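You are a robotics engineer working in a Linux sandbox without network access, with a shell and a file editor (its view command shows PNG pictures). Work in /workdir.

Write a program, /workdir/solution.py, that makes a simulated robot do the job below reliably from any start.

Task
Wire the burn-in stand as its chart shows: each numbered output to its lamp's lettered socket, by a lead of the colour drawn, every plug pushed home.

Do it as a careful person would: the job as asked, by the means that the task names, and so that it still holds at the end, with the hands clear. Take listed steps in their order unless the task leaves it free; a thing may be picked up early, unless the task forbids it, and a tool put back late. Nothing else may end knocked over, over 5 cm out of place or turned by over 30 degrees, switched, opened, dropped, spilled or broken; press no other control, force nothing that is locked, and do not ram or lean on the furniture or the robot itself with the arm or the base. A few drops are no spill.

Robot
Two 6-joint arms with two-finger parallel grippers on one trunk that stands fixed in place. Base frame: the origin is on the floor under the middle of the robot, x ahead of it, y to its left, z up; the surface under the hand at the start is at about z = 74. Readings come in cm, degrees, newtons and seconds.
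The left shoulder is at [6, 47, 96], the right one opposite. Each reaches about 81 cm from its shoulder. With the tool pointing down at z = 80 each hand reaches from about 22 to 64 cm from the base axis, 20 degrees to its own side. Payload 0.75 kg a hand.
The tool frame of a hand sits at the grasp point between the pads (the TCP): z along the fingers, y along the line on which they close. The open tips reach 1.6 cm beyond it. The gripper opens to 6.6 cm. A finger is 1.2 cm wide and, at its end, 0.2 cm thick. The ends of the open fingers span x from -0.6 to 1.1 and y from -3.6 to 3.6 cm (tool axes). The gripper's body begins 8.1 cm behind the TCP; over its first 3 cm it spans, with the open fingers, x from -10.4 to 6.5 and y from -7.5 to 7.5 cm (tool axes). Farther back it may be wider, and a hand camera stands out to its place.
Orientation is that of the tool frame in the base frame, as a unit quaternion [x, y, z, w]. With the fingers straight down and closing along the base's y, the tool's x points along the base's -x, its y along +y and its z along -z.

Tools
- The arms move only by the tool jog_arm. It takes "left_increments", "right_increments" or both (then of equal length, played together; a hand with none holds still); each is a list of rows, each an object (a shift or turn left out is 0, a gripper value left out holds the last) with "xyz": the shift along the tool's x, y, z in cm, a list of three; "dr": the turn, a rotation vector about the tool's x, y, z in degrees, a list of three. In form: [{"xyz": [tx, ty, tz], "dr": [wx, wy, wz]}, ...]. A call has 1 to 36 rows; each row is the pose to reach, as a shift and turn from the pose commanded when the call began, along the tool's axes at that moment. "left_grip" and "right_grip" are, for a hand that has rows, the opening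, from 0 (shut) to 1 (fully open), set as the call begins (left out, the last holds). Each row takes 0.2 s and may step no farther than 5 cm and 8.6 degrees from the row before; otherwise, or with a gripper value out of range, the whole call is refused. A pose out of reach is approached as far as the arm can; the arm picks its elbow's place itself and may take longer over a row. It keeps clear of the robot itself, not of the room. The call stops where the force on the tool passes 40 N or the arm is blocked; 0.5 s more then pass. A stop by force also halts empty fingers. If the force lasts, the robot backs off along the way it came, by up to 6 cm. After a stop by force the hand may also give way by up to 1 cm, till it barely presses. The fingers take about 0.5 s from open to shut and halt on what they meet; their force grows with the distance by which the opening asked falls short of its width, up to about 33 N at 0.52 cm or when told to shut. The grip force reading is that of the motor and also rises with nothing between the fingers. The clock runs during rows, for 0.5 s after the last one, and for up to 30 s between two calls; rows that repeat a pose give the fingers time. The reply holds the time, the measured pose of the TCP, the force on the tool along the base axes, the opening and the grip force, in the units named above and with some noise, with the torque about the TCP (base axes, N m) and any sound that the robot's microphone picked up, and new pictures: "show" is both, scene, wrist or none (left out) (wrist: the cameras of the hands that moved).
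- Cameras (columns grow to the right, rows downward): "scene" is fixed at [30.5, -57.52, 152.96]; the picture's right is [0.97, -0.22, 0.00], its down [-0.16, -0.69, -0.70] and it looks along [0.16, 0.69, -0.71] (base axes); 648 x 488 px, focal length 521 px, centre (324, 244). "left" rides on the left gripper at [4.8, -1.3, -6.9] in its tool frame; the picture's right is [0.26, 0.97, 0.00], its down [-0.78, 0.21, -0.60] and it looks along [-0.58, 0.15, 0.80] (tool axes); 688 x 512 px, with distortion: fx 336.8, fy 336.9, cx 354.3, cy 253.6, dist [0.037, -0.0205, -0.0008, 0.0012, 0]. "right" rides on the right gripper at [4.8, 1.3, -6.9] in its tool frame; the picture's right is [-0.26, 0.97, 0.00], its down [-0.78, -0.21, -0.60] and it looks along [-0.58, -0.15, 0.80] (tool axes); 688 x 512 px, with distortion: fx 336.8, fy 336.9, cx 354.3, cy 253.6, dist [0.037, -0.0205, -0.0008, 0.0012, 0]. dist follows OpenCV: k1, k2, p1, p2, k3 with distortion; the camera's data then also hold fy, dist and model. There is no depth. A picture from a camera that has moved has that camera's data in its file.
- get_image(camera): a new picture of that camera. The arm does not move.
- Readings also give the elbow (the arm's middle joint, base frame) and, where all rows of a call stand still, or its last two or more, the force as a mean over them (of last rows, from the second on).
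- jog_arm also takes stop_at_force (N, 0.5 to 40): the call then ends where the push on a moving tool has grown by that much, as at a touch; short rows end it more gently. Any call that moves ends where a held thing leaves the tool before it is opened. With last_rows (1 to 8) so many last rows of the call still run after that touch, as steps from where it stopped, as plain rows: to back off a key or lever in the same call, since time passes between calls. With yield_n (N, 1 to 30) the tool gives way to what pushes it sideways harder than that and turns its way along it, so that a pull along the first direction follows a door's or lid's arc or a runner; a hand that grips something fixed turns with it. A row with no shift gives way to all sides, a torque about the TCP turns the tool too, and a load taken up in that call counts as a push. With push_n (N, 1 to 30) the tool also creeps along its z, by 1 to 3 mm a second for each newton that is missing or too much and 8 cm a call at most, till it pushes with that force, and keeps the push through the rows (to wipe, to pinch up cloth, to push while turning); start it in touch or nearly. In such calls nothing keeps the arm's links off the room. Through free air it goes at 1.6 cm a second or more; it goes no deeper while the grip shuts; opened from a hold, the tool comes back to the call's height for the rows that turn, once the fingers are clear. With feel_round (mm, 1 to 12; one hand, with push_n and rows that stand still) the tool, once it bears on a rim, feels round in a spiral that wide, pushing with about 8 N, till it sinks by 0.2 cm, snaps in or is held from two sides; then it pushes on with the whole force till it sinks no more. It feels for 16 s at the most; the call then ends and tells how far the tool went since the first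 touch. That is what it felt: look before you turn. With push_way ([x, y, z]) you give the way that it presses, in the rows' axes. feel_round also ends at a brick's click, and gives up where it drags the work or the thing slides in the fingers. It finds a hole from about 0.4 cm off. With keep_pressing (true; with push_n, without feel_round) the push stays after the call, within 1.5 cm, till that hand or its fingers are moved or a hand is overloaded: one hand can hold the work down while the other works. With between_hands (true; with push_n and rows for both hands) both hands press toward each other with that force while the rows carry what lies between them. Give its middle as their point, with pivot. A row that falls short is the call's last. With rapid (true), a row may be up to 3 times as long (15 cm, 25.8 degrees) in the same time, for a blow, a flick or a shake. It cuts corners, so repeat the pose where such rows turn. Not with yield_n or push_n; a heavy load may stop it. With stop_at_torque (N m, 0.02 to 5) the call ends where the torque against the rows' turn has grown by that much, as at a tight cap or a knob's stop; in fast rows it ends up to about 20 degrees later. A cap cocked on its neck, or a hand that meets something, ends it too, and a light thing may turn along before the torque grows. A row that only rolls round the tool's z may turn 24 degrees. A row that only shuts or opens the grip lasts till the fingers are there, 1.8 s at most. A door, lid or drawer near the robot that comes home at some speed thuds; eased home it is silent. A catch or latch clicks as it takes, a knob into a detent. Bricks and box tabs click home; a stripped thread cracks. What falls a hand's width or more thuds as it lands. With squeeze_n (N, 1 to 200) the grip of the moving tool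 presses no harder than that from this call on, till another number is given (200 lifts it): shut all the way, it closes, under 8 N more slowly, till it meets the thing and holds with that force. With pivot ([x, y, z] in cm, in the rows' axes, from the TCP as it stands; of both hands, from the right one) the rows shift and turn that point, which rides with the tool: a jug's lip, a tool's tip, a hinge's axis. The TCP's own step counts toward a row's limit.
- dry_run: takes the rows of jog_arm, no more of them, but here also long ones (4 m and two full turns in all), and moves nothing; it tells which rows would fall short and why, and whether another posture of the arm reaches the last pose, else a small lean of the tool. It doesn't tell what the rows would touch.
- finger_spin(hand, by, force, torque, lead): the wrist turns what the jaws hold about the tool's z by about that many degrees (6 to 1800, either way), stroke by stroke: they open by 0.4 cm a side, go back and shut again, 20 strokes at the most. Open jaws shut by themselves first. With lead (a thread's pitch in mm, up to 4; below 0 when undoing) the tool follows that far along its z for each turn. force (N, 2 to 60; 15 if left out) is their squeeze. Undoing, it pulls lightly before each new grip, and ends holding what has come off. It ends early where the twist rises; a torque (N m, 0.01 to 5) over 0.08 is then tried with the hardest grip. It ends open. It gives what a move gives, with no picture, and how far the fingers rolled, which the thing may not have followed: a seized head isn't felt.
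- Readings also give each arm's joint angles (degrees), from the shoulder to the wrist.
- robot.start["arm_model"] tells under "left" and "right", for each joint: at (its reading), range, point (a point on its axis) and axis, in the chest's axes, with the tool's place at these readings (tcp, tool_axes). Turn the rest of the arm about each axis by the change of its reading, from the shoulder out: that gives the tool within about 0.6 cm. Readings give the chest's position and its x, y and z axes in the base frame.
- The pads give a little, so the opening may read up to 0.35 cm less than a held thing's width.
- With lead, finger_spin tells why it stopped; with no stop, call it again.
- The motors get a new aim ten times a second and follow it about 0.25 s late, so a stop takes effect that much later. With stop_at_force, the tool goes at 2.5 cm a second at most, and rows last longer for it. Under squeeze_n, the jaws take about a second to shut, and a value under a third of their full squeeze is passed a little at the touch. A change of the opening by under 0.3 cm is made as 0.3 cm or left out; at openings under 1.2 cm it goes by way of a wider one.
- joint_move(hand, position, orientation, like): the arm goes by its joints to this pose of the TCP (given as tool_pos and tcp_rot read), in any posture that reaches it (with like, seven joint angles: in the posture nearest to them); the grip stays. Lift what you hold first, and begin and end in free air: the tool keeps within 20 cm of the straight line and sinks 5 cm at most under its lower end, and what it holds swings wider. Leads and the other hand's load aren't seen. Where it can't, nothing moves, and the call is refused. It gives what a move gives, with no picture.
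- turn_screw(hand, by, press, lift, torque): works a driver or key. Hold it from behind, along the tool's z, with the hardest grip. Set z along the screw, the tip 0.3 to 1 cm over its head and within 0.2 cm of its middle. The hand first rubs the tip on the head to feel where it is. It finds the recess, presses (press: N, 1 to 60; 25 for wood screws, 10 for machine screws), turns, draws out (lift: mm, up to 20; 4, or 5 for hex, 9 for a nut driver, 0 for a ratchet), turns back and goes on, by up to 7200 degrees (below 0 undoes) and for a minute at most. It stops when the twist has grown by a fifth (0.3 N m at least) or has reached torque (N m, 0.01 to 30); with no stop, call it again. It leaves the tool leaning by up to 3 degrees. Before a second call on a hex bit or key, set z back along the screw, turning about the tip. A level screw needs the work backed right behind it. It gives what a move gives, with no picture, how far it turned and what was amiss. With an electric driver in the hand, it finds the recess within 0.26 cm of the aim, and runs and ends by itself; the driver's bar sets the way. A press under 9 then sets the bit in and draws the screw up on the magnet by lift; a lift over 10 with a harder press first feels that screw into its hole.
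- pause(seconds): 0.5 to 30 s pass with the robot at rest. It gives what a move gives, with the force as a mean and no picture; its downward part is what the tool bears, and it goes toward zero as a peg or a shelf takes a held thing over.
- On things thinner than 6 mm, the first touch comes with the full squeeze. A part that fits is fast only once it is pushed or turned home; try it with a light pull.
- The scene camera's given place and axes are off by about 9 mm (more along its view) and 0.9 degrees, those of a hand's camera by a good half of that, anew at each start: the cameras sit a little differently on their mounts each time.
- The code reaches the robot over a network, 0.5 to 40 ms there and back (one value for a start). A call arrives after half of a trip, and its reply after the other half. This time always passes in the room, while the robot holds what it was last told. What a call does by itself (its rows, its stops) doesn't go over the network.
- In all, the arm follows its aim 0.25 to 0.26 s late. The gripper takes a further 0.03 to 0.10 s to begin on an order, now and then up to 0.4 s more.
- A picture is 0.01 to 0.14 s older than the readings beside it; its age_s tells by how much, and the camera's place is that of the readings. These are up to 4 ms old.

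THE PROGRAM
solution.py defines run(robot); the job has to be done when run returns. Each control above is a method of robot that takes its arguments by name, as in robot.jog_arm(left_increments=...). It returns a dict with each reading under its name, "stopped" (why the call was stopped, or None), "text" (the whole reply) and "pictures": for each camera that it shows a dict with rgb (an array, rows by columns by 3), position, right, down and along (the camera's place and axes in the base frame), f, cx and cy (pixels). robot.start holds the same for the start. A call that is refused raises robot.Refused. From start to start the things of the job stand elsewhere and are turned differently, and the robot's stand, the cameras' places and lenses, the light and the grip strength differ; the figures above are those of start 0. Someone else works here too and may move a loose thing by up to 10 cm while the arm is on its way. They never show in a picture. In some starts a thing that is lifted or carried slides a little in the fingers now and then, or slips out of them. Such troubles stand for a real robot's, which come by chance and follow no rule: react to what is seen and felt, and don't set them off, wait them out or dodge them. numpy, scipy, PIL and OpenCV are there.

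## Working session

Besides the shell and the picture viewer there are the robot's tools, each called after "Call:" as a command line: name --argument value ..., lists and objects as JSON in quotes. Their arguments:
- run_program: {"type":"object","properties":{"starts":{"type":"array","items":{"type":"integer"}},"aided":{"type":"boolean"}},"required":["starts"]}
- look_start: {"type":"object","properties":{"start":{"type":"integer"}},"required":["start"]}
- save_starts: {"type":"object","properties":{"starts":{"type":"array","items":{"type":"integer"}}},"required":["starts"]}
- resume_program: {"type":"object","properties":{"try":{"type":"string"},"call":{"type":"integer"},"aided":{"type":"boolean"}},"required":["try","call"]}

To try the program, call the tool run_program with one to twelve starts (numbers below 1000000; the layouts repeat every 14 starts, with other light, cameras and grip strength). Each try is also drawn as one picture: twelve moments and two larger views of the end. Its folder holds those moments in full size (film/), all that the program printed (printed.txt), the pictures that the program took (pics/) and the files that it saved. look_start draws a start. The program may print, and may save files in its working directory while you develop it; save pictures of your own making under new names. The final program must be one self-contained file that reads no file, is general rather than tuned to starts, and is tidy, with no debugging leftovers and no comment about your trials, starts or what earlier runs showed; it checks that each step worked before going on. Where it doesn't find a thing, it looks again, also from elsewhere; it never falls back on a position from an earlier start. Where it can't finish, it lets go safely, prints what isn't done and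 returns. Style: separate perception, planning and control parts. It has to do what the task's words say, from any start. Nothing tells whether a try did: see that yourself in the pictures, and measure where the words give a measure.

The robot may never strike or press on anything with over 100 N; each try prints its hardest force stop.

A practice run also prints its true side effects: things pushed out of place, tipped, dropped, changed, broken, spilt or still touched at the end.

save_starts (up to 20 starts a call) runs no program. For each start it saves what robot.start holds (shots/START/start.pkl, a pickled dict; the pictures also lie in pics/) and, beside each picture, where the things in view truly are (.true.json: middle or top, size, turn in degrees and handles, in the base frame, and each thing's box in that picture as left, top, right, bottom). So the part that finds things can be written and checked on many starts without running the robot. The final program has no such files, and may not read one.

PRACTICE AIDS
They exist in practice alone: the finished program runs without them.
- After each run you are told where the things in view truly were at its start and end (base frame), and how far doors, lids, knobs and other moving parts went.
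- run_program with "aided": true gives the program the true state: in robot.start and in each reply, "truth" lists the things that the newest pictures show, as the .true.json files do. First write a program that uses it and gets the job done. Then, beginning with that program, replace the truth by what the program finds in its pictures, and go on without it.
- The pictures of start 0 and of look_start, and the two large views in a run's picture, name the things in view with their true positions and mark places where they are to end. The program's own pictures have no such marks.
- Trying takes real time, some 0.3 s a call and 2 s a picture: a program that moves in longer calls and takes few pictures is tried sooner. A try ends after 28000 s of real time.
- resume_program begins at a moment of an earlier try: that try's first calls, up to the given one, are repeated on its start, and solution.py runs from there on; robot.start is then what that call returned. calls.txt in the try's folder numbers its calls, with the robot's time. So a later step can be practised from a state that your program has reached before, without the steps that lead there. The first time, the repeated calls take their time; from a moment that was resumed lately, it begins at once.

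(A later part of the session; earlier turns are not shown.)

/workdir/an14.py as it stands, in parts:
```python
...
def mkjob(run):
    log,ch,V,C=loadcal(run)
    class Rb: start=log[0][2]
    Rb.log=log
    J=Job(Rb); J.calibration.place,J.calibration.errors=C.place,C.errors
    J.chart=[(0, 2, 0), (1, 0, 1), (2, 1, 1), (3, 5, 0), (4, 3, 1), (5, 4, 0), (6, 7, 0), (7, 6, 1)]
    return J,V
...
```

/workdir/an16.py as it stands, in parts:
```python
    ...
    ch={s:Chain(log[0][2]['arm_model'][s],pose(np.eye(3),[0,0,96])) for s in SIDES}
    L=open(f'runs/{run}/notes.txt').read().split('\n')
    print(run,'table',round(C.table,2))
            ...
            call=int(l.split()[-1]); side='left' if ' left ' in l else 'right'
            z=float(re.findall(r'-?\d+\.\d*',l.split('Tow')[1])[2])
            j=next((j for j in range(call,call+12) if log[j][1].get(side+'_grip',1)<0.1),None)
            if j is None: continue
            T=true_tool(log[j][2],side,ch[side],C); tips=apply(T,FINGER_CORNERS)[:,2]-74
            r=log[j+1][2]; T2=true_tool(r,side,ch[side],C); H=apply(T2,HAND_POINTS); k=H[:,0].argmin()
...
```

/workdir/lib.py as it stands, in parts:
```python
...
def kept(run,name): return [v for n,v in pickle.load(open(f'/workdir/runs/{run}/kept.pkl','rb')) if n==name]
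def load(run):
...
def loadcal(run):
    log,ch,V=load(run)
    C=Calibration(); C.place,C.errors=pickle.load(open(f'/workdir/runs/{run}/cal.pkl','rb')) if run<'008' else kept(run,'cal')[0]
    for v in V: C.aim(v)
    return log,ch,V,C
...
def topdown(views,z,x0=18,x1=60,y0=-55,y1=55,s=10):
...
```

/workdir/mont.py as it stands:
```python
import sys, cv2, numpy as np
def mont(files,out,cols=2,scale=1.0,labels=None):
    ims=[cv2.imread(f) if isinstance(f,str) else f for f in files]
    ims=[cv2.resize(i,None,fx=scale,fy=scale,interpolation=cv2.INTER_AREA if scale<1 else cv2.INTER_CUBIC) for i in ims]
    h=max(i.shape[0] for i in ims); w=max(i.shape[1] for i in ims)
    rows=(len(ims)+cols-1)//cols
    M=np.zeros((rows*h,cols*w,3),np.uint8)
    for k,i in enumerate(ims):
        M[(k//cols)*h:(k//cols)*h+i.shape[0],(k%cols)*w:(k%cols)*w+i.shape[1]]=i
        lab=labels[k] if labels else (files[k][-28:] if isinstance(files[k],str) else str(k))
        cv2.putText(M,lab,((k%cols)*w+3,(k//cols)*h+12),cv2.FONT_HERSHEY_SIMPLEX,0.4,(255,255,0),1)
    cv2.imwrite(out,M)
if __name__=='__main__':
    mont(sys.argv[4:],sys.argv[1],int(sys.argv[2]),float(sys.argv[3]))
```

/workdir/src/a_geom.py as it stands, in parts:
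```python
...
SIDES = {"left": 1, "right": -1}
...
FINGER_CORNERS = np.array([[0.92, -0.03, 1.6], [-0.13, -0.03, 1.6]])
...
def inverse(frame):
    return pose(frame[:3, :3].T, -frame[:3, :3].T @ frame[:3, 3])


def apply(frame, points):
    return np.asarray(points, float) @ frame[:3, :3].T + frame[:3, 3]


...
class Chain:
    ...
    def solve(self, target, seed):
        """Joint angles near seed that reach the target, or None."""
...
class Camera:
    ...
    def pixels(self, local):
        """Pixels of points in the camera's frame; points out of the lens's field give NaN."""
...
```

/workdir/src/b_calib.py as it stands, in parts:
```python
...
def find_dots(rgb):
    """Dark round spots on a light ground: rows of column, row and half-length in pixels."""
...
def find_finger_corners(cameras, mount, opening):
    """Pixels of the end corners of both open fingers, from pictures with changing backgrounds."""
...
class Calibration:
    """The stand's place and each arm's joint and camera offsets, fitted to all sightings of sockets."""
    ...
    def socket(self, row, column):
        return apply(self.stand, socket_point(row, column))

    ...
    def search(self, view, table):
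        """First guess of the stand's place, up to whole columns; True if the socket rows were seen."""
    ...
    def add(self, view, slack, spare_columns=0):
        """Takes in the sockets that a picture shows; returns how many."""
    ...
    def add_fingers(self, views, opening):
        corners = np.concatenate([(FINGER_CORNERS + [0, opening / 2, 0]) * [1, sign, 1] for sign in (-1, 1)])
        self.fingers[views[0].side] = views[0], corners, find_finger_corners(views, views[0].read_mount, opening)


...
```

```bash
cd /workdir && sed -i 's/side,ch\[side\],C)/side,ch,C)/g' an16.py && python3 an16.py
```

```text
011_start0 table 73.93
   650 r z0.0 tips 0.06 Fz 5.6 w 0.37 g 7 then w 0.37 ok
   784 l z0.0 tips -0.02 Fz 4.7 w 0.33 g 6 then w 2.04 ok
   810 l z0.0 tips -0.09 Fz 4.5 w 0.33 g 5 then w 2.04 ok
011_start1 table 74.13
   514 l z-0.0 tips 0.12 Fz 1.3 w 0.38 g 6 then w 0.38 BODY [26. 45. 77.] [15. 47. 90.] [-12.    3.  -11.8] [ 11. 148.]
   542 r z-0.0 tips 0.05 Fz 1.0 w 0.16 g 1 then w 0.13 ok
   567 l z-0.0 tips 0.16 Fz 3.2 w 0.35 g 6 then w 0.35 BODY [25. 27. 77.] [17. 25. 84.] [ 6.6 -2.4 -8.1] [ 14. 142.]
   593 r z0.0 tips 0.14 Fz 0.5 w 0.37 g 5 then w 0.37 ok
   790 l z-0.0 tips 0.22 Fz 1.3 w 0.37 g 5 then w 0.37 BODY [25. 46. 77.] [16. 45. 85.] [-4.   7.5 -8.1] [  7. 154.]
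011_start2 table 73.94
   117 l z0.9 tips 0.80 Fz 1.0 w 0.34 g 5 then w 0.34 ok
   403 l z-0.0 tips -0.00 Fz 8.8 w 0.36 g 8 then w 0.36 BODY [25. 31. 76.] [17. 28. 84.] [ 3.   7.5 -8.1] [ 16. 138.]
   493 l z-0.0 tips 0.02 Fz 8.6 w 0.33 g 7 then w 0.33 ok
   581 r z-0.0 tips -0.05 Fz 8.0 w 0.36 g 10 then w 0.34 ok [ 22. -30.  76.] [ 11. -29.  89.] [-12.   -3.  -11.8] [ 15. 142.]
011_start3 table 73.95
   475 r z-0.0 tips -0.01 Fz 4.8 w 0.35 g 7 then w 0.35 BODY [ 21. -21.  76.] [ 13. -19.  85.] [-4.   7.5 -8.1] [ 17. 136.]
   722 l z1.5 tips 1.18 Fz 0.7 w 0.35 g 4 then w 0.35 ok
   798 l z2.2 tips 1.79 Fz 0.9 w 0.22 g 25 then w 2.02 ok
   883 l z0.1 tips 0.09 Fz 8.3 w 0.26 g 25 then w 0.24 BODY [21. 30. 77.] [10. 28. 90.] [-12.   -3.  -11.8] [ 12. 147.]
   1109 l z2.1 tips 2.09 Fz 1.0 w 0.35 g 4 then w 0.35 ok
   1149 r z0.4 tips 0.04 Fz 1.7 w 0.35 g 5 then w 0.35 ok
   1398 r z0.3 tips 0.32 Fz 1.5 w 0.35 g 4 then w 0.35 ok
   1512 r z-0.0 tips 0.06 Fz 0.9 w 0.26 g 24 then w 0.26 ok
011_start5 table 73.78
   627 r z0.0 tips -0.13 Fz 5.2 w 0.35 g 9 then w 0.35 ok [25. -1. 76.] [15.  2. 89.] [-12.    3.  -11.8] [44. 82.]
   803 l z-0.0 tips -0.04 Fz 4.0 w 0.35 g 10 then w 0.35 BODY [25.  5. 76.] [18.  1. 83.] [ 3.   7.5 -8.1] [43. 84.]
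   844 l z-0.0 tips -0.01 Fz 4.6 w 0.35 g 10 then w 0.35 ok [22. -1. 76.] [14. -3. 84.] [ 3.   7.5 -8.1] [49. 70.]
   1091 r z-0.0 tips -0.10 Fz 6.0 w 0.23 g 33 then w 2.02 ok
   1130 r z-0.0 tips -0.13 Fz 9.2 w 0.35 g 10 then w 0.35 ok
011_start6 table 73.84
   145 l z0.1 tips -0.07 Fz 6.4 w 0.32 g 6 then w 0.32 FORCE
   172 l z0.2 tips -0.05 Fz 1.5 w 0.32 g 5 then w 0.32 ok
   451 r z0.0 tips -0.02 Fz 12.3 w 0.36 g 9 then w 0.36 BODY [ 25. -14.  76.] [ 16. -13.  83.] [ 3.   7.5 -8.1] [ 26. 120.]
   573 r z0.0 tips -0.11 Fz 6.2 w 0.36 g 8 then w 0.40 BODY [ 23. -35.  76.] [ 15. -33.  84.] [ 3.  -7.5 -8.1] [ 11. 149.]
   650 r z0.0 tips -0.09 Fz 1.3 w 0.36 g 9 then w 0.36 ok
   731 l z0.0 tips -0.13 Fz 6.0 w 0.40 g 6 then w 0.40 BODY [21. 15. 76.] [10. 14. 89.] [-12.   -3.  -11.8] [ 27. 118.]
   758 r z0.0 tips -0.08 Fz 6.2 w 0.22 g 30 then w 2.02 ok
   897 r z0.0 tips -0.03 Fz 3.7 w 0.36 g 4 then w 1.98 ok
   922 r z0.0 tips -0.04 Fz 7.9 w 0.36 g 9 then w 0.36 ok [ 24. -14.  76.] [ 16. -14.  83.] [ 6.6 -2.4 -8.1] [ 29. 114.]
011_start7 table 74.1
   576 l z-0.0 tips 0.21 Fz 14.4 w 0.37 g 6 then w 0.36 BODY [25. 43. 77.] [15. 49. 90.] [-12.    3.  -11.8] [  9. 150.]
   616 l z0.0 tips 0.05 Fz 1.2 w 0.24 g 25 then w 0.24 ok
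   721 l z0.1 tips 0.19 Fz 0.4 w 0.35 g 5 then w 0.34 FORCE
   761 l z0.1 tips 0.12 Fz 3.8 w 0.35 g 5 then w 0.35 ok
   800 l z0.1 tips 0.16 Fz 0.3 w 0.25 g 25 then w 0.25 ok
   839 l z-0.0 tips 0.12 Fz 1.5 w 0.24 g 25 then w 0.23 LEFT
   879 l z-0.0 tips 0.16 Fz 5.7 w 0.23 g 24 then w 1.94 ok
   918 l z0.2 tips 0.14 Fz 0.4 w 0.25 g 25 then w 0.25 ok
   1105 l z-0.0 tips 0.13 Fz 7.0 w 0.37 g 6 then w 0.37 BODY [22. 35. 77.] [13. 33. 84.] [ 3.   7.5 -8.1] [  8. 152.]
   1131 l z2.2 tips 2.22 Fz 1.3 w 0.36 g 5 then w 0.36 ok
   1157 l z0.0 tips 0.17 Fz 0.9 w 0.37 g 3 then w 1.97 ok
   1183 l z0.1 tips 0.21 Fz 1.1 w 0.35 g 4 then w 0.35 ok
   1209 l z0.0 tips 0.16 Fz 1.4 w 0.23 g 25 then w 2.04 ok
   1235 l z0.2 tips 0.18 Fz 1.9 w 0.34 g 5 then w 0.35 ok
   1261 l z0.2 tips 0.15 Fz 1.0 w 0.36 g 5 then w 0.35 ok
   1485 l z0.2 tips 0.24 Fz -0.2 w 0.23 g 24 then w 2.04 ok
   1510 l z0.2 tips 0.19 Fz 0.7 w 0.35 g 4 then w 0.35 ok
```

```bash
cd /workdir && cat > an17.py <<'EOF'
exec(open('lib.py').read())
for s in range(8):
    run=f'011_start{s}'
    pl,er=kept(run,'cal')[0]
    print(s,pl); print('   L',er['left']); print('   R',er['right'])
log,ch,V=load('011_start4')
ims=[]
for v in V[2:20]:
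    d=find_dots(v.rgb); im=np.clip(v.rgb[...,::-1]*1.3,0,255).astype(np.uint8).copy()
    for x,y,r in d: cv2.circle(im,(int(x),int(y)),int(r+6),(0,255,255),2)
    ims.append(im[::-1,::-1])
mont(ims[9:],'tmp/m.png',3,0.6)
EOF
python3 an17.py
```

```text
0 [51.24  5.93 76.93 -0.43]
   L [-0.56  0.12 -0.33  2.61 -2.22  1.91  0.46  0.04 -0.11 -0.18  0.56 -0.21  0.01  0.07  0.02]
   R [-1.32  0.15  0.05  2.77 -1.01 -6.51 -0.02  0.37 -0.09 -0.09 -0.24  0.58 -0.07 -0.09 -0.15]
1 [50.4   5.94 77.13 -0.33]
   L [ 0.8   0.2  -0.46 -1.32  0.3   0.47  0.13  0.65  0.03 -0.06  0.6  -0.22 -0.05 -0.06 -0.05]
   R [-0.31 -0.05 -0.18  0.1   1.18  4.41  0.59 -0.21  1.85 -0.12  0.89 -0.69 -0.04  0.02  0.36]
2 [50.96  6.91 76.94  0.75]
   L [-1.16 -0.11  0.21  0.98  0.07 -0.46 -0.23 -0.09  0.19  0.12  0.08 -0.38  0.    0.13 -0.02]
   R [-0.07 -0.06 -0.    2.27 -3.09 -1.21 -0.16  0.38  0.75 -0.03 -0.17 -0.01 -0.01  0.02  0.05]
3 [50.23  6.46 76.95  0.41]
   L [ 1.08  0.33 -0.   -3.88  0.67  0.29  0.06  0.49  0.65  0.01  0.4  -0.39 -0.04 -0.16 -0.18]
   R [ 0.69  0.06 -0.33 -1.34 -0.01  0.01 -0.1  -0.14  0.04 -0.03 -0.68  0.01  0.14  0.09  0.05]
4 [48.86  5.18 77.12 -1.41]
   L [ 0.36 -0.17 -0.06  2.84  2.32 -0.31  0.   -0.17  0.12 -0.06 -0.27 -0.69  0.    0.05 -0.03]
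   R [-5.82 -3.31 -2.73  2.87  3.44 -5.88  0.29 -0.79 -1.61 -1.18  0.13 -0.55  0.11  0.54 -0.46]
5 [50.62  6.03 76.78 -0.34]
   L [ 0.76  0.41  0.14 -1.4  -1.73  1.21  0.2   0.21  0.7  -0.6  -0.1  -0.31 -0.03 -0.14 -0.14]
   R [-0.96  0.3  -0.34  1.9   0.79 -1.33 -0.19  0.26 -0.22  0.07  0.25  0.24  0.09 -0.05 -0.01]
6 [50.24 -8.7  76.84  0.11]
   L [-0.73 -0.25  0.17  1.56  1.05 -3.12 -0.64 -0.09  0.49 -0.69  0.35  0.44  0.12 -0.05  0.05]
   R [ 0.92  0.17  0.17 -2.63 -0.13  2.35  0.02 -0.08 -0.39  0.06  0.08 -0.12  0.06  0.11 -0.06]
7 [50.9   5.77 77.1  -0.31]
   L [-0.65 -0.2  -0.16  3.41 -1.28  0.27 -0.04 -0.04 -1.28  0.12  0.   -0.25 -0.08  0.   -0.02]
   R [ 0.19  0.03  0.17 -1.89 -0.82  0.25 -0.44  0.28  0.27 -0.7   0.48  0.12  0.02 -0.04 -0.2 ]
```

View /workdir/tmp/m.png

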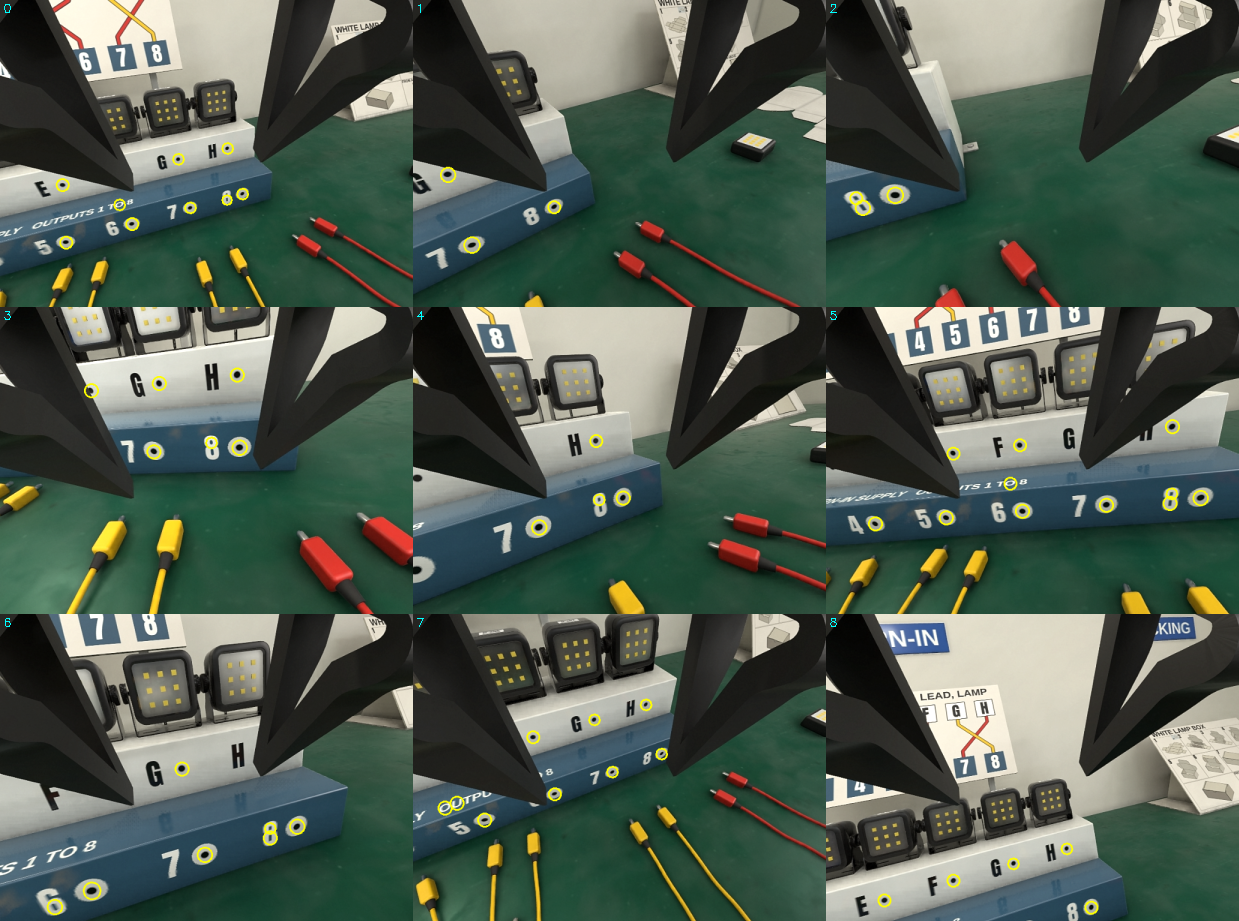

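```bash
cd /workdir && cat > an17.py <<'EOF'
exec(open('lib.py').read())
for run in ('011_start4','011_start1'):
    log,ch,V=load(run)
    V=[v for v in V if v.call>0][:18]
    views={s:[v for v in V if v.side==s] for s in SIDES}
    C=Calibration(); any(C.search(v,74.0) for v in V); print(run,C.place)
    for side in SIDES:
        C.add_fingers(views[side],6.59)
        print(C.fingers[side][2].ravel())
        for v in views[side]:
            n=C.add(v,10 if len(C.sightings[side])<3 else 4,6)
            if n:
                f=C.solve(); print(side,n,[tuple(x) for x in C.sightings[side][-1][1].tolist()],C.place,C.errors[side][:6],round(np.sqrt(np.mean(f.fun**2)),2))
            else: print(side,0)
EOF
python3 an17.py | sed 's/, /,/g'
```

```text
011_start4 [49.78  5.56 77.    0.  ]
[239.26 160.04 238.65 194.33 474.02 219.15 458.24 248.5 ]
left 9 [(0,1),(0,0),(1,2),(1,1),(0,5),(0,4),(1,5),(0,3),(1,3)] [49.21  5.3  76.64 -0.97] [-0.06  0.22  0.22  2.6   1.56  0.04] 0.41
left 6 [(0,3),(0,1),(1,1),(0,0),(1,0),(0,2)] [49.12  5.48 77.05 -1.02] [ 0.   -0.4   0.3   2.61  2.08 -0.14] 0.39
left 0
left 0
left 7 [(0,0),(0,3),(0,1),(1,2),(1,0),(1,1),(0,2)] [49.05  5.34 77.15 -1.25] [-0.02 -0.49  0.2   2.83  2.02 -0.6 ] 0.36
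left 8 [(1,1),(0,2),(1,4),(0,4),(0,3),(0,5),(1,3),(0,6)] [49.04  5.4  76.98 -1.2 ] [ 0.   -0.19  0.15  2.78  2.1  -0.31] 0.35
left 5 [(1,4),(0,1),(0,2),(1,2),(0,3)] [49.02  5.5  76.97 -1.05] [ 0.01 -0.19  0.17  2.86  2.13 -0.24] 0.39
left 0
left 7 [(1,4),(1,3),(0,0),(0,1),(1,0),(1,2),(1,1)] [49.1   5.47 77.09 -1.01] [ 0.   -0.17 -0.02  2.88  2.26 -0.31] 0.4
[252.91 239.25 265.99 264.59 464.31 194.93 465.96 222.72]
right 4 [(1,4),(1,6),(1,7),(1,5)] [49.49  5.9  77.08 -0.46] [-1.13 -1.52 -0.36 -6.16  1.46  4.18] 0.58
right 0
right 0
right 0
right 0
right 4 [(1,6),(1,4),(1,3),(1,5)] [49.3   5.68 77.04 -0.73] [-5.47 -2.71 -3.37  2.28  2.44 -6.18] 0.82
right 0
right 4 [(1,7),(1,5),(1,4),(1,6)] [48.66  5.   76.96 -1.6 ] [-5.7  -3.46 -2.3   2.89  3.32 -5.57] 1.05
right 0
011_start1 [50.22  6.15 77.    0.  ]
[230.58 130.55 229.4  167.35 464.52 192.36 449.41 222.49]
left 8 [(0,5),(0,0),(0,1),(0,4),(0,2),(1,2),(0,3),(1,3)] [50.43  6.51 76.73 -0.43] [-0.   -0.   -0.   -0.72  0.22 -0.35] 0.31
left 5 [(0,2),(1,1),(0,0),(0,1),(1,0)] [50.82  6.66 76.77  0.43] [ 0.05  0.38 -0.26 -1.25  0.37  0.73] 0.3
left 4 [(0,1),(1,1),(0,0),(1,0)] [50.9   6.64 76.97  0.41] [ 0.    0.23 -0.44 -1.2   0.48  0.45] 0.3
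left 5 [(0,2),(1,4),(1,2),(1,3),(0,3)] [50.91  6.63 76.95  0.37] [-0.    0.27 -0.47 -1.25  0.44  0.44] 0.29
left 6 [(0,3),(0,0),(1,1),(0,2),(1,2),(0,1)] [50.97  6.62 76.94  0.42] [ 0.    0.35 -0.5  -1.35  0.28  0.53] 0.28
left 6 [(0,4),(0,2),(1,3),(0,3),(1,4),(1,5)] [50.97  6.63 76.94  0.44] [ 0.    0.35 -0.51 -1.34  0.29  0.55] 0.27
left 6 [(0,3),(0,1),(1,2),(1,3),(1,0),(0,2)] [50.97  6.64 76.92  0.46] [ 0.    0.32 -0.46 -1.35  0.27  0.58] 0.27
left 4 [(0,3),(1,3),(1,1),(1,2)] [50.95  6.64 76.97  0.45] [-0.    0.29 -0.41 -1.37  0.25  0.58] 0.28
left 5 [(0,0),(1,3),(1,0),(1,2),(1,1)] [50.95  6.6  77.09  0.44] [-0.    0.23 -0.45 -1.32  0.28  0.48] 0.33
[195.03 209.93 199.92 218.96 465.44 143.46 467.93 189.17]
right 5 [(0,5),(1,7),(0,7),(1,6),(0,6)] [50.39  5.99 77.09 -0.34] [-0.82  0.38  0.14 -0.19 -0.34  4.2 ] 2.77
right 0
right 0
right 5 [(1,5),(0,7),(1,6),(0,6),(1,7)] [49.97  5.53 77.11 -0.93] [ 0.02 -0.12  0.76 -0.22  0.66  5.6 ] 2.71
right 4 [(0,6),(1,7),(0,7),(1,6)] [50.21  5.78 77.12 -0.59] [-0.29 -0.02  0.2   0.24  1.18  4.68] 2.64
right 7 [(0,3),(1,6),(0,6),(1,4),(0,5),(1,5),(0,4)] [50.37  5.93 77.17 -0.36] [-0.38 -0.08 -0.09  0.13  1.16  4.41] 2.56
right 0
right 6 [(0,4),(0,5),(1,7),(0,6),(1,5),(1,6)] [50.43  6.01 77.14 -0.29] [-0.32  0.05 -0.32  0.1   1.21  4.37] 2.49
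right 0
```

```bash
cd /workdir && cat > an17.py <<'EOF'
exec(open('lib.py').read())
ims=[]
for s in range(8):
    log,ch,V=load(f'011_start{s}')
    V=[v for v in V if v.call>0][:18]
    for side in SIDES:
        W=[v for v in V if v.side==side]
        c=find_finger_corners(W,W[0].read_mount,6.59)
        corners = np.concatenate([(FINGER_CORNERS + [0, 6.59 / 2, 0]) * [1, sign, 1] for sign in (-1, 1)])
        e=W[0].pixels(apply(inverse(W[0].read_mount),corners))
        print(s,side,(c-e).round().ravel())
        if (s,side) in ((1,'right'),(7,'left'),(4,'right'),(6,'left')):
            im=np.max([v.rgb for v in W],0)[...,::-1].copy()
            for p in c: cv2.circle(im,tuple(int(x) for x in p),3,(0,0,255),1)
            for p in e: cv2.circle(im,tuple(int(x) for x in p),3,(0,255,0),1)
            ims.append(im[80:400,100:600])
mont(ims,'tmp/m.png',2,1.0)
EOF
python3 an17.py
```

```text
0 left [-17.  -2. -16.  -3. -19.  -1. -17.  -2.]
0 right [ -0.  -6.  -0.  -7.  -2. -10.  -1.  -9.]
1 left [-13. -25. -12. -25. -10. -21.  -9. -20.]
1 right [-45.  -8. -55. -28.  -6. -18.  -6.  -8.]
2 left [12.  3. 11.  3. 15.  6. 14.  6.]
2 right [ -1. -18.  -0. -15.  20. -27.  19. -21.]
3 left [-23. -27. -22. -22.  -0. -16.  -1. -13.]
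3 right [ 9. -1.  8. -1. 12. -3. 12. -2.]
4 left [2. 5. 3. 3. 5. 7. 5. 7.]
4 right [18. 23. 15. 19. -5. 36. -6. 28.]
5 left [-25. -20. -23. -15.  -0. -11.  -2.  -9.]
5 right [  4.  -9.   3. -10.   1. -10.   0. -10.]
6 left [ 14. -11.  15. -10.  27.  -9.  25.  -7.]
6 right [ 6.  3.  4.  1. -1.  5. -1.  4.]
7 left [ 15.  19.  15.   9. -14.  10. -11.   6.]
7 right [  5. -11.   5. -10.  20. -16.  18. -14.]
```

View /workdir/tmp/m.png

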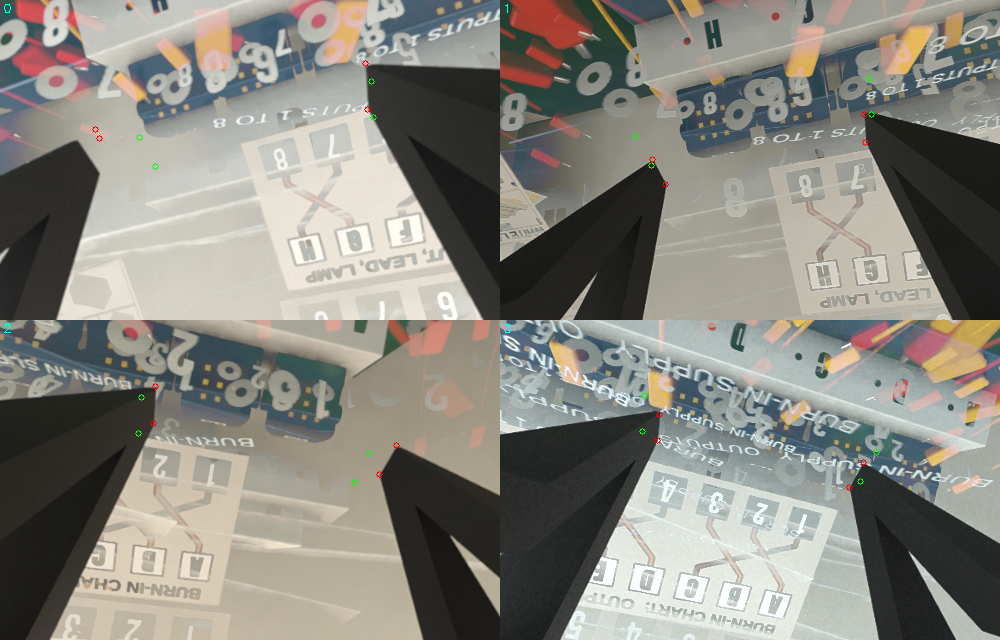

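```bash
cd /workdir && f=runs/011_start7/notes.txt; grep -A8 -E 'call (1420|1441)$' $f | grep -v -E '^(MOVE|survey| option|  --)' | cut -c1-150; echo; grep -A32 -E 'call 227$' $f | grep -v -E '^(MOVE|survey| option|  --)' | cut -c1-150
```

```text
 approach 1 [-0.02  0.03 -0.19  5.15  1.99  2.46] 0.92 2.8 z 0.68
 approach 2 [-0.08  0.23  0.02  5.91  4.16  1.15] 0.83 5.2 z 0.89
 down 0.9 [ 0.16 -0.27 -0.83 -0.47  0.37 -1.  ] [-0.1  0.1  6. ]
SETBACK something is in the way of the fingers 1426
 approach 1 [-0.04 -0.01 -0.19  6.19  1.27  2.  ] 0.91 2.8 z 0.67
 approach 2 [ 0.16 -0.05 -0.18 -8.3   1.37  1.57] 0.85 1.6 z 0.68
 down 0.9 [ 1.53 -0.74 -0.99  0.34 -0.26 -1.58] [-8.1 -3.4 12.9]
SETBACK something is in the way of the fingers 1448

 approach 1 [ 0.32  0.29 -0.33 -0.49 -1.18 -0.35] 0.94 3.2 z 0.43
 approach 2 [ 0.27  0.25 -0.24 -0.3   0.02 -0.09] 0.93 6.2 z 0.52
 down 0.9 [-0.07 -0.14 -0.93 -0.08  0.27 -0.53] [-1.2  1.4  2.1]
 down 0.5 [-0.14  0.   -0.64  0.07  0.26 -0.22] [-1.9  0.   0.4]
 down 0.2 [ 0.18 -0.18 -0.05 -0.2  -0.09 -0.01] [-0.4  0.   1.1]
 down 0 [ 0.11  0.01  0.03  0.13 -0.55 -0.41] [-1.4  1.3  1.1]
 shut 1.2
 held [ 0.3   0.11 -0.15 -0.54 -0.33 -0.88] 0.87 2.2 1.19 tips [-0.78 -0.19  0.16  0.29] gap 1.14
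 held [ 0.04 -0.   -0.01 -0.53 -0.37 -0.37] 0.88 2.2 1.19 tips [-0.81 -0.17  0.12  0.3 ] gap 1.18
 near [-1.49 -0.14 -0.1 ] [-0.26 -0.44 -1.1   0.47  0.27 -0.83] None
 held [-0.02  0.    0.02 -0.25  0.35 -0.25] 0.87 2.3 1.19 tips [-0.79 -0.2   0.14  0.28] gap 1.16
 near [-1.49  0.25 -0.14] [-0.23 -0.47 -0.8  -0.02 -0.19 -0.24] None
 held [ 0.03 -0.01  0.03 -0.2  -0.12 -0.26] 0.87 2.2 1.19 tips [-0.82 -0.23  0.11  0.24] gap 1.19
 near [-1.36 -0.04  0.09] [-0.34 -0.47 -0.68 -0.1  -0.27  0.05] None
 push 2 [-0.51 -0.06  0.22] [-2.4   0.12  0.54]  call 248
 push 7 [-0.29 -0.01 -0.07] [-7.25  0.41 -0.91]  call 249
 push 13 [-0.06 -0.01 -0.11] [-12.52  -0.42  -0.95]  call 250
 push 19 [-0.01 -0.01 -0.12] [-15.71  -0.3   -2.6 ]  call 251
 push 25 [ 0.08 -0.04 -0.13] [-20.59  -0.62  -3.39]  call 252
 push 31 [ 0.23 -0.02 -0.1 ] [-19.32  -1.53  -6.97]  call 253
 held [-0.01  0.02 -0.03 -0.24  1.84  0.  ] 0.87 2.2 1.19 tips [-0.81 -0.22  0.11  0.28] gap 1.19
 held [-0.02  0.   -0.02 -0.32  0.44 -0.16] 0.87 2.1 1.19 tips [-0.79 -0.21  0.13  0.3 ] gap 1.17
 near [-1.47 -0.05 -0.05] [ 0.16 -0.46 -0.82  0.66 -0.18 -0.66] None
 push 2 [-0.8  -0.45  0.09] [-2.8   0.39 -0.07]  call 259
 held [ 0.03 -0.   -0.02 -0.11 -0.32  0.16] 0.87 2.2 1.19 tips [-0.82 -0.18  0.1   0.32] gap 1.2
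 held [-0.05 -0.01  0.04 -0.25  0.38 -0.03] 0.87 2.1 1.19 tips [-0.77 -0.23  0.15  0.29] gap 1.16
 near [-1.37 -0.16  0.08] [-0.23 -0.43 -0.5  -0.99 -0.31  0.93] [0.   0.04 0.06]
 held [ 0.01  0.01 -0.   -0.25  0.01  0.02] 0.87 2.1 1.19 tips [-0.78 -0.23  0.14  0.29] gap 1.16
 near [-1.36 -0.2  -0.11] [-0.29 -0.61 -0.57 -0.29 -0.24  0.06] [0.   0.04 0.06]
 held [-0.01 -0.03 -0.01 -0.13 -0.08 -0.09] 0.87 2.1 1.19 tips [-0.77 -0.22  0.15  0.3 ] gap 1.15
 near [-1.29 -0.01  0.08] [-0.06 -0.51 -0.58 -1.04  0.03  1.08] [0.   0.04 0.06]
 push 2 [-0.62  0.05  0.14] [-3.1   0.61  0.45]  call 273
```

```bash
cd /workdir && for s in 0 2 3 5 6; do f=runs/011_start$s/notes.txt; grep -B4 -E '^ failed: (something holds|the plug can)' $f | grep -v -E '^(MOVE|survey| option|  --)' | cut -c1-130; done; grep -B3 -A0 'SETBACK the fingers did not' runs/011_start1/notes.txt | cut -c1-130;  grep -B3 -A0 'way of the fingers 405' runs/011_start5/notes.txt | cut -c1-130
```

```text
 held [-0.08 -0.02  0.09  1.05  0.1  -0.18] 0.92 2.7 1.18 tips [-0.37 -0.37  0.6   0.03] gap 0.53
 near [-1.31 -0.19 -0.1 ] [ 0.14 -1.19 -1.06 -0.34 -0.15 -0.05] [-0.   -0.03 -0.01]
 held [ 0.06  0.01 -0.01  0.77 -0.06  0.1 ] 0.93 2.7 1.18 tips [-0.43 -0.36  0.54  0.04] gap 0.59
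 near [-1.34 -0.32 -0.31] [ 0.24 -0.82 -1.7  -0.4   0.57 -0.11] [-0.   -0.03 -0.01]
 failed: something holds the plug off its socket
 down 0 [ 0.07 -0.19  0.12 -0.53 -0.17 -0.08] [-1.9  1.5  2.9]
 shut 1.19
 held [-0.63 -0.18  0.39 -0.17  4.35 -0.58] 0.78 2.1 1.19 tips [ 0.34 -0.82  1.23 -0.25] gap 0.1
 held [-0.32 -0.06  0.17  0.14  1.6  -0.29] 0.77 2.2 1.19 tips [ 0.68 -0.97  1.55 -0.38] gap -0.2
 failed: the plug can't be pushed home as it is held
 shut 1.19
 held [-0.14 -0.05  0.05  1.24  1.92  1.54] 0.84 1.8 1.19 tips [-0.35 -0.63  0.5  -0.  ] gap 0.8
 held [ 0.06 -0.04 -0.06  1.06 -0.35  0.1 ] 0.84 1.8 1.19 tips [-0.41 -0.57  0.44  0.05] gap 0.86
 near [-1.61 -0.22 -0.79] [-0.7  -0.8  -2.09  0.1   0.66 -1.24] [ 0.   -0.08  0.01]
 failed: something holds the plug off its socket
--
 held [ 0.01  0.01 -0.02  1.28  0.05 -0.13] 0.92 2.6 1.21 tips [-0.31 -0.44  0.66 -0.03] gap 0.49
 near [-1.61 -0.06 -0.31] [-0.71 -0.99 -1.52 -0.42  0.08 -0.72] [ 0.   -0.01  0.04]
 held [-0.05 -0.02  0.04  1.11  0.24 -0.19] 0.92 2.5 1.21 tips [-0.26 -0.48  0.71 -0.07] gap 0.45
 near [-1.67 -0.05 -0.45] [-0.73 -0.56 -2.56  0.15  1.11 -0.73] [ 0.   -0.01  0.04]
 failed: something holds the plug off its socket
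 held [ 0.02 -0.    0.02 -0.84 -0.21  0.27] 0.9 2.6 1.18 tips [-0.26 -0.53  0.66 -0.03] gap 0.64
 near [-1.35  0.25 -0.16] [-0.35 -0.4  -1.61  0.2   0.13 -0.82] [ 0.    0.01 -0.02]
 held [-0.02  0.   -0.01 -0.76  0.23  0.07] 0.88 2.6 1.18 tips [-0.23 -0.52  0.69 -0.01] gap 0.61
 near [-1.55  0.27 -0.48] [-0.29 -0.45 -1.62 -0.04  0.29 -0.28] [ 0.    0.01 -0.02]
 failed: something holds the plug off its socket
--
 down 0 [-0.03  0.09  0.07  0.1  -0.16 -0.05] [-2.4 -3.5  1.4]
 shut 1.2
 held [-0.21 -0.06  0.02  2.04 -2.36  0.07] 0.91 2.6 1.18 tips [-0.06 -0.45  0.93 -0.1 ] gap 0.03
 held [ 0.05  0.01 -0.01  1.42  0.19 -0.12] 0.92 2.7 1.18 tips [-0.11 -0.45  0.88 -0.09] gap 0.09
 failed: the plug can't be pushed home as it is held
 held [-0.   -0.04 -0.03  1.13 -0.19 -0.18] 0.92 2.6 1.19 tips [-0.45 -0.18  0.52  0.23] gap 0.64
 near [-1.47 -0.13 -0.32] [-0.39 -0.55 -1.77  0.2   0.77 -0.32] [ 0.   -0.03 -0.01]
 held [ 0.03 -0.    0.04  0.78  0.31 -0.06] 0.92 2.6 1.19 tips [-0.48 -0.22  0.49  0.19] gap 0.69
 near [-1.54 -0.16 -0.38] [-0.41 -0.61 -1.6  -0.08  0.37 -0.29] [ 0.   -0.03 -0.01]
 failed: something holds the plug off its socket
--
 down 0 [ 0.08  0.1   0.1   0.37 -0.19  0.21] [-0.1  0.2  4.3]
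 shut 1.19
 held [ -0.01  -0.03   0.55   1.87 -18.62  -0.6 ] 0.9 2.7 1.19 tips [-0.52 -0.65  0.52 -0.48] gap -0.26
 held [-0.01 -0.06  0.06  2.04 -2.18 -0.67] 0.91 3.1 1.19 tips [-0.53 -0.69  0.51 -0.55] gap -0.43
 failed: the plug can't be pushed home as it is held
 down 0.2 [-0.3  -0.02 -0.29 -0.06  0.13 -0.11] [-0.4  0.   1.9]
 down 0 [-0.05  0.01  0.04  0.18 -0.09 -0.06] [ 1.2 -0.1  1.1]
 shut 1.65
SETBACK the fingers did not close on the plug alone 170
--
 down 0.2 [-0.06  0.   -0.25  0.15  0.05 -0.02] [ 0.  -0.6  0.3]
 down 0 [ 0.01  0.01 -0.04  0.1   0.05  0.22] [0.7 0.3 1. ]
 shut 1.66
SETBACK the fingers did not close on the plug alone 196
 approach 2 [ 0.1  -0.07 -0.14  4.34  6.28  0.24] 0.93 6.1 z 0.61
 down 0.9 [-0.21  0.37 -1.03 -0.02  0.32  0.34] [-2.9 -2.4  2.9]
 down 0.5 [-0.32  0.44 -0.75 -0.16  0.54  1.03] [-3.9 -6.2  6.7]
SETBACK something is in the way of the fingers 405
```

```bash
cd /workdir && cat > an18.py <<'EOF'
exec(open('lib.py').read())
exec(open('an14.py').read().split("if __name__")[0].split('\n',1)[1])
def show(run,call,y0=-40,y1=50,s=8):
    J,V=mkjob(run)
    rec=[r for r in kept(run,'survey') if r[0]<=call][-1]
    c,n,plugs=rec; S=[v for v in V if v.call<c][-n:]
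    im,px,G=topdown(S,75,x0=18,x1=58,y0=y0,y1=y1,s=s)
    for c,F,q,sock,cord,doubt in plugs:
        cv2.arrowedLine(im,px(F[:3,3]),px(apply(F,[3,0,0])),(255,255,255) if cord is not None else (255,0,255),1)
        if cord is not None: cv2.polylines(im,[np.array([px(p) for p in cord])],False,(255,128,0),1)
    return im,V
def pic(V,call,gain=1.4):
    v=[v for v in V if v.call<=call][-1]; return np.clip(v.rgb[::-1,::-1,::-1]*gain,0,255).astype(np.uint8)
if __name__=='__main__':
    a,V=show('011_start7',1441,-35,25,11); b=pic(V,1444); c=pic(V,1423)
    d,V=show('011_start2',1105,20,55,14); 
    e,V7=show('011_start7',616,5,50,12)
    f,V5=show('011_start5',1300,-35,45,8)
    def fit(im): 
        o=np.zeros((480,660,3),np.uint8); k=min(660/im.shape[1],480/im.shape[0]); im=cv2.resize(im,None,fx=k,fy=k); o[:im.shape[0],:im.shape[1]]=im[:480,:660]; return o
    mont([fit(x) for x in (a,b,c,d,e,f)],'tmp/m.png',3,0.8)
EOF
python3 an18.py
```

```text
(no output)
```

View /workdir/tmp/m.png

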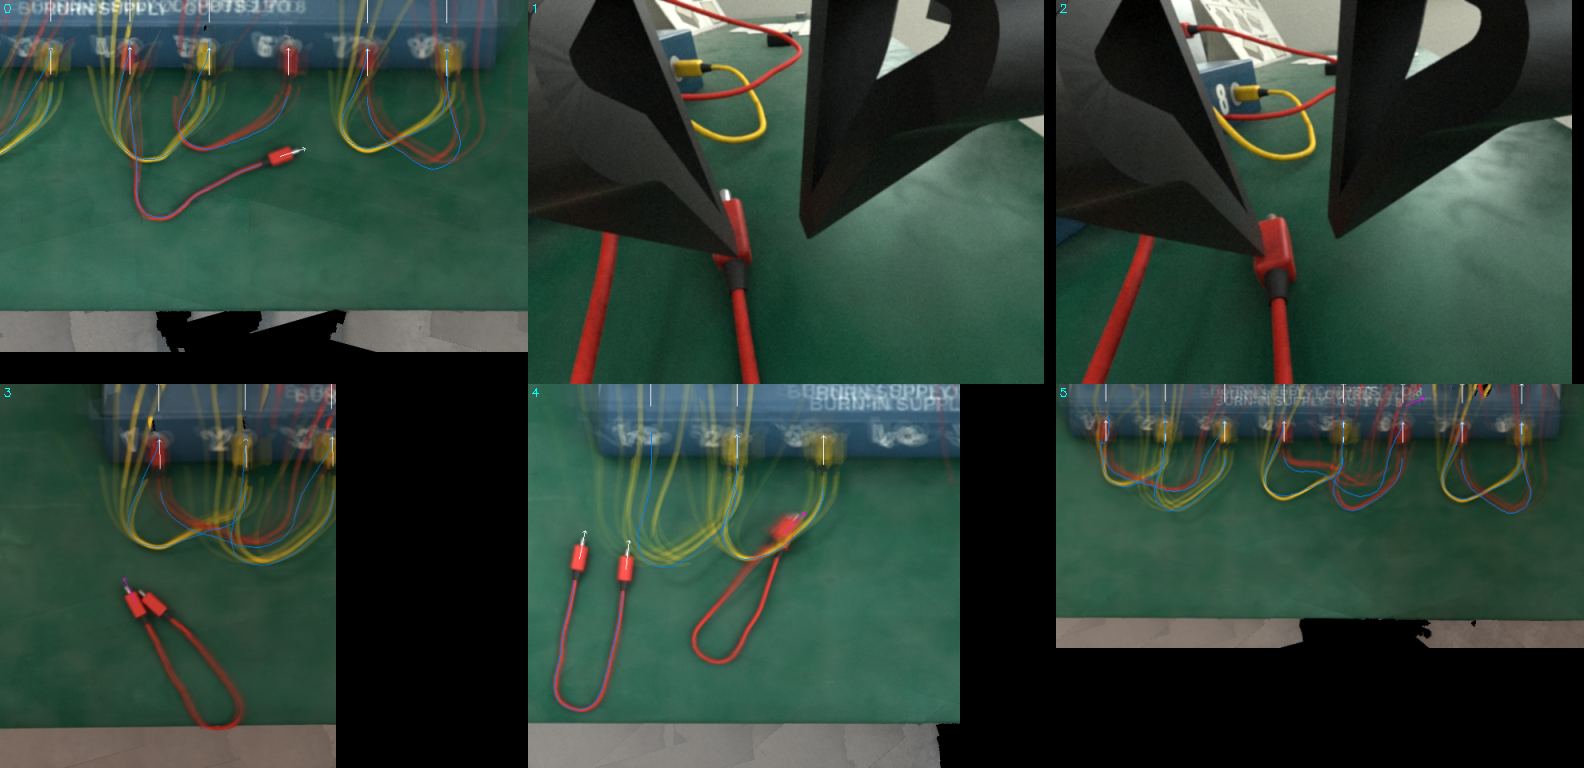

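```bash
cd /workdir && cat > seq.py <<'EOF'
exec(open('lib.py').read())
import re
def seq(run,lo,hi,y0,y1,s=8,x0=20,x1=57):
    log,ch,V,C=loadcal(run); ims=[]
    L=open(f'runs/{run}/notes.txt').read().split('\n')
    M={int(l.split()[-1]):l for l in L if l.startswith('MOVE')}
    recs=kept(run,'survey')
    for k,(call,n,plugs) in enumerate(recs):
        if not lo<=call<=hi or (call not in M and k<len(recs)-1): continue
        S=[v for v in V if v.call<call][-n:][:14]
        im,px,G=topdown(S,75,x0=x0,x1=x1,y0=y0,y1=y1,s=s)
        for v in S: del v.maps
        for c,F,q,sock,cord,doubt in plugs:
            cv2.arrowedLine(im,px(F[:3,3]),px(apply(F,[3,0,0])),(255,255,255) if cord is not None else (255,0,255),1)
            if cord is not None: cv2.polylines(im,[np.array([px(p) for p in cord])],False,(255,128,0),1)
        if call in M:
            l=M[call]; a,b=l.split('->'); P=[float(x) for x in re.findall(r'-?\d+\.\d*',a)][:3]
            if 'T' in b[:4]:
                n=[float(x) for x in re.findall(r'-?\d+\.\d*',b)]; P,Q=n[:3],n[3:6]
            else: Q=C.socket(*eval(b[:7]))
            cv2.arrowedLine(im,px(P),px(Q),(255,255,0) if 'Tow' not in b else (255,0,255),2)
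        cv2.putText(im,f'{run[-2:]} call {call}',(30,im.shape[0]-6),0,0.45,(255,255,255)); ims.append(im)
    return ims
if __name__=='__main__':
    a=sys.argv[1:]; cols=int(a.pop(0)); ims=[]
    while a:
        ims+=seq(a[0],*map(int,a[1:5])); a=a[5:]
    mont(ims,'tmp/m.png',cols,1.0)
EOF
python3 seq.py 4 011_start7 650 960 -18 30 011_start7 1100 1320 0 48
```

```text
(no output)
```

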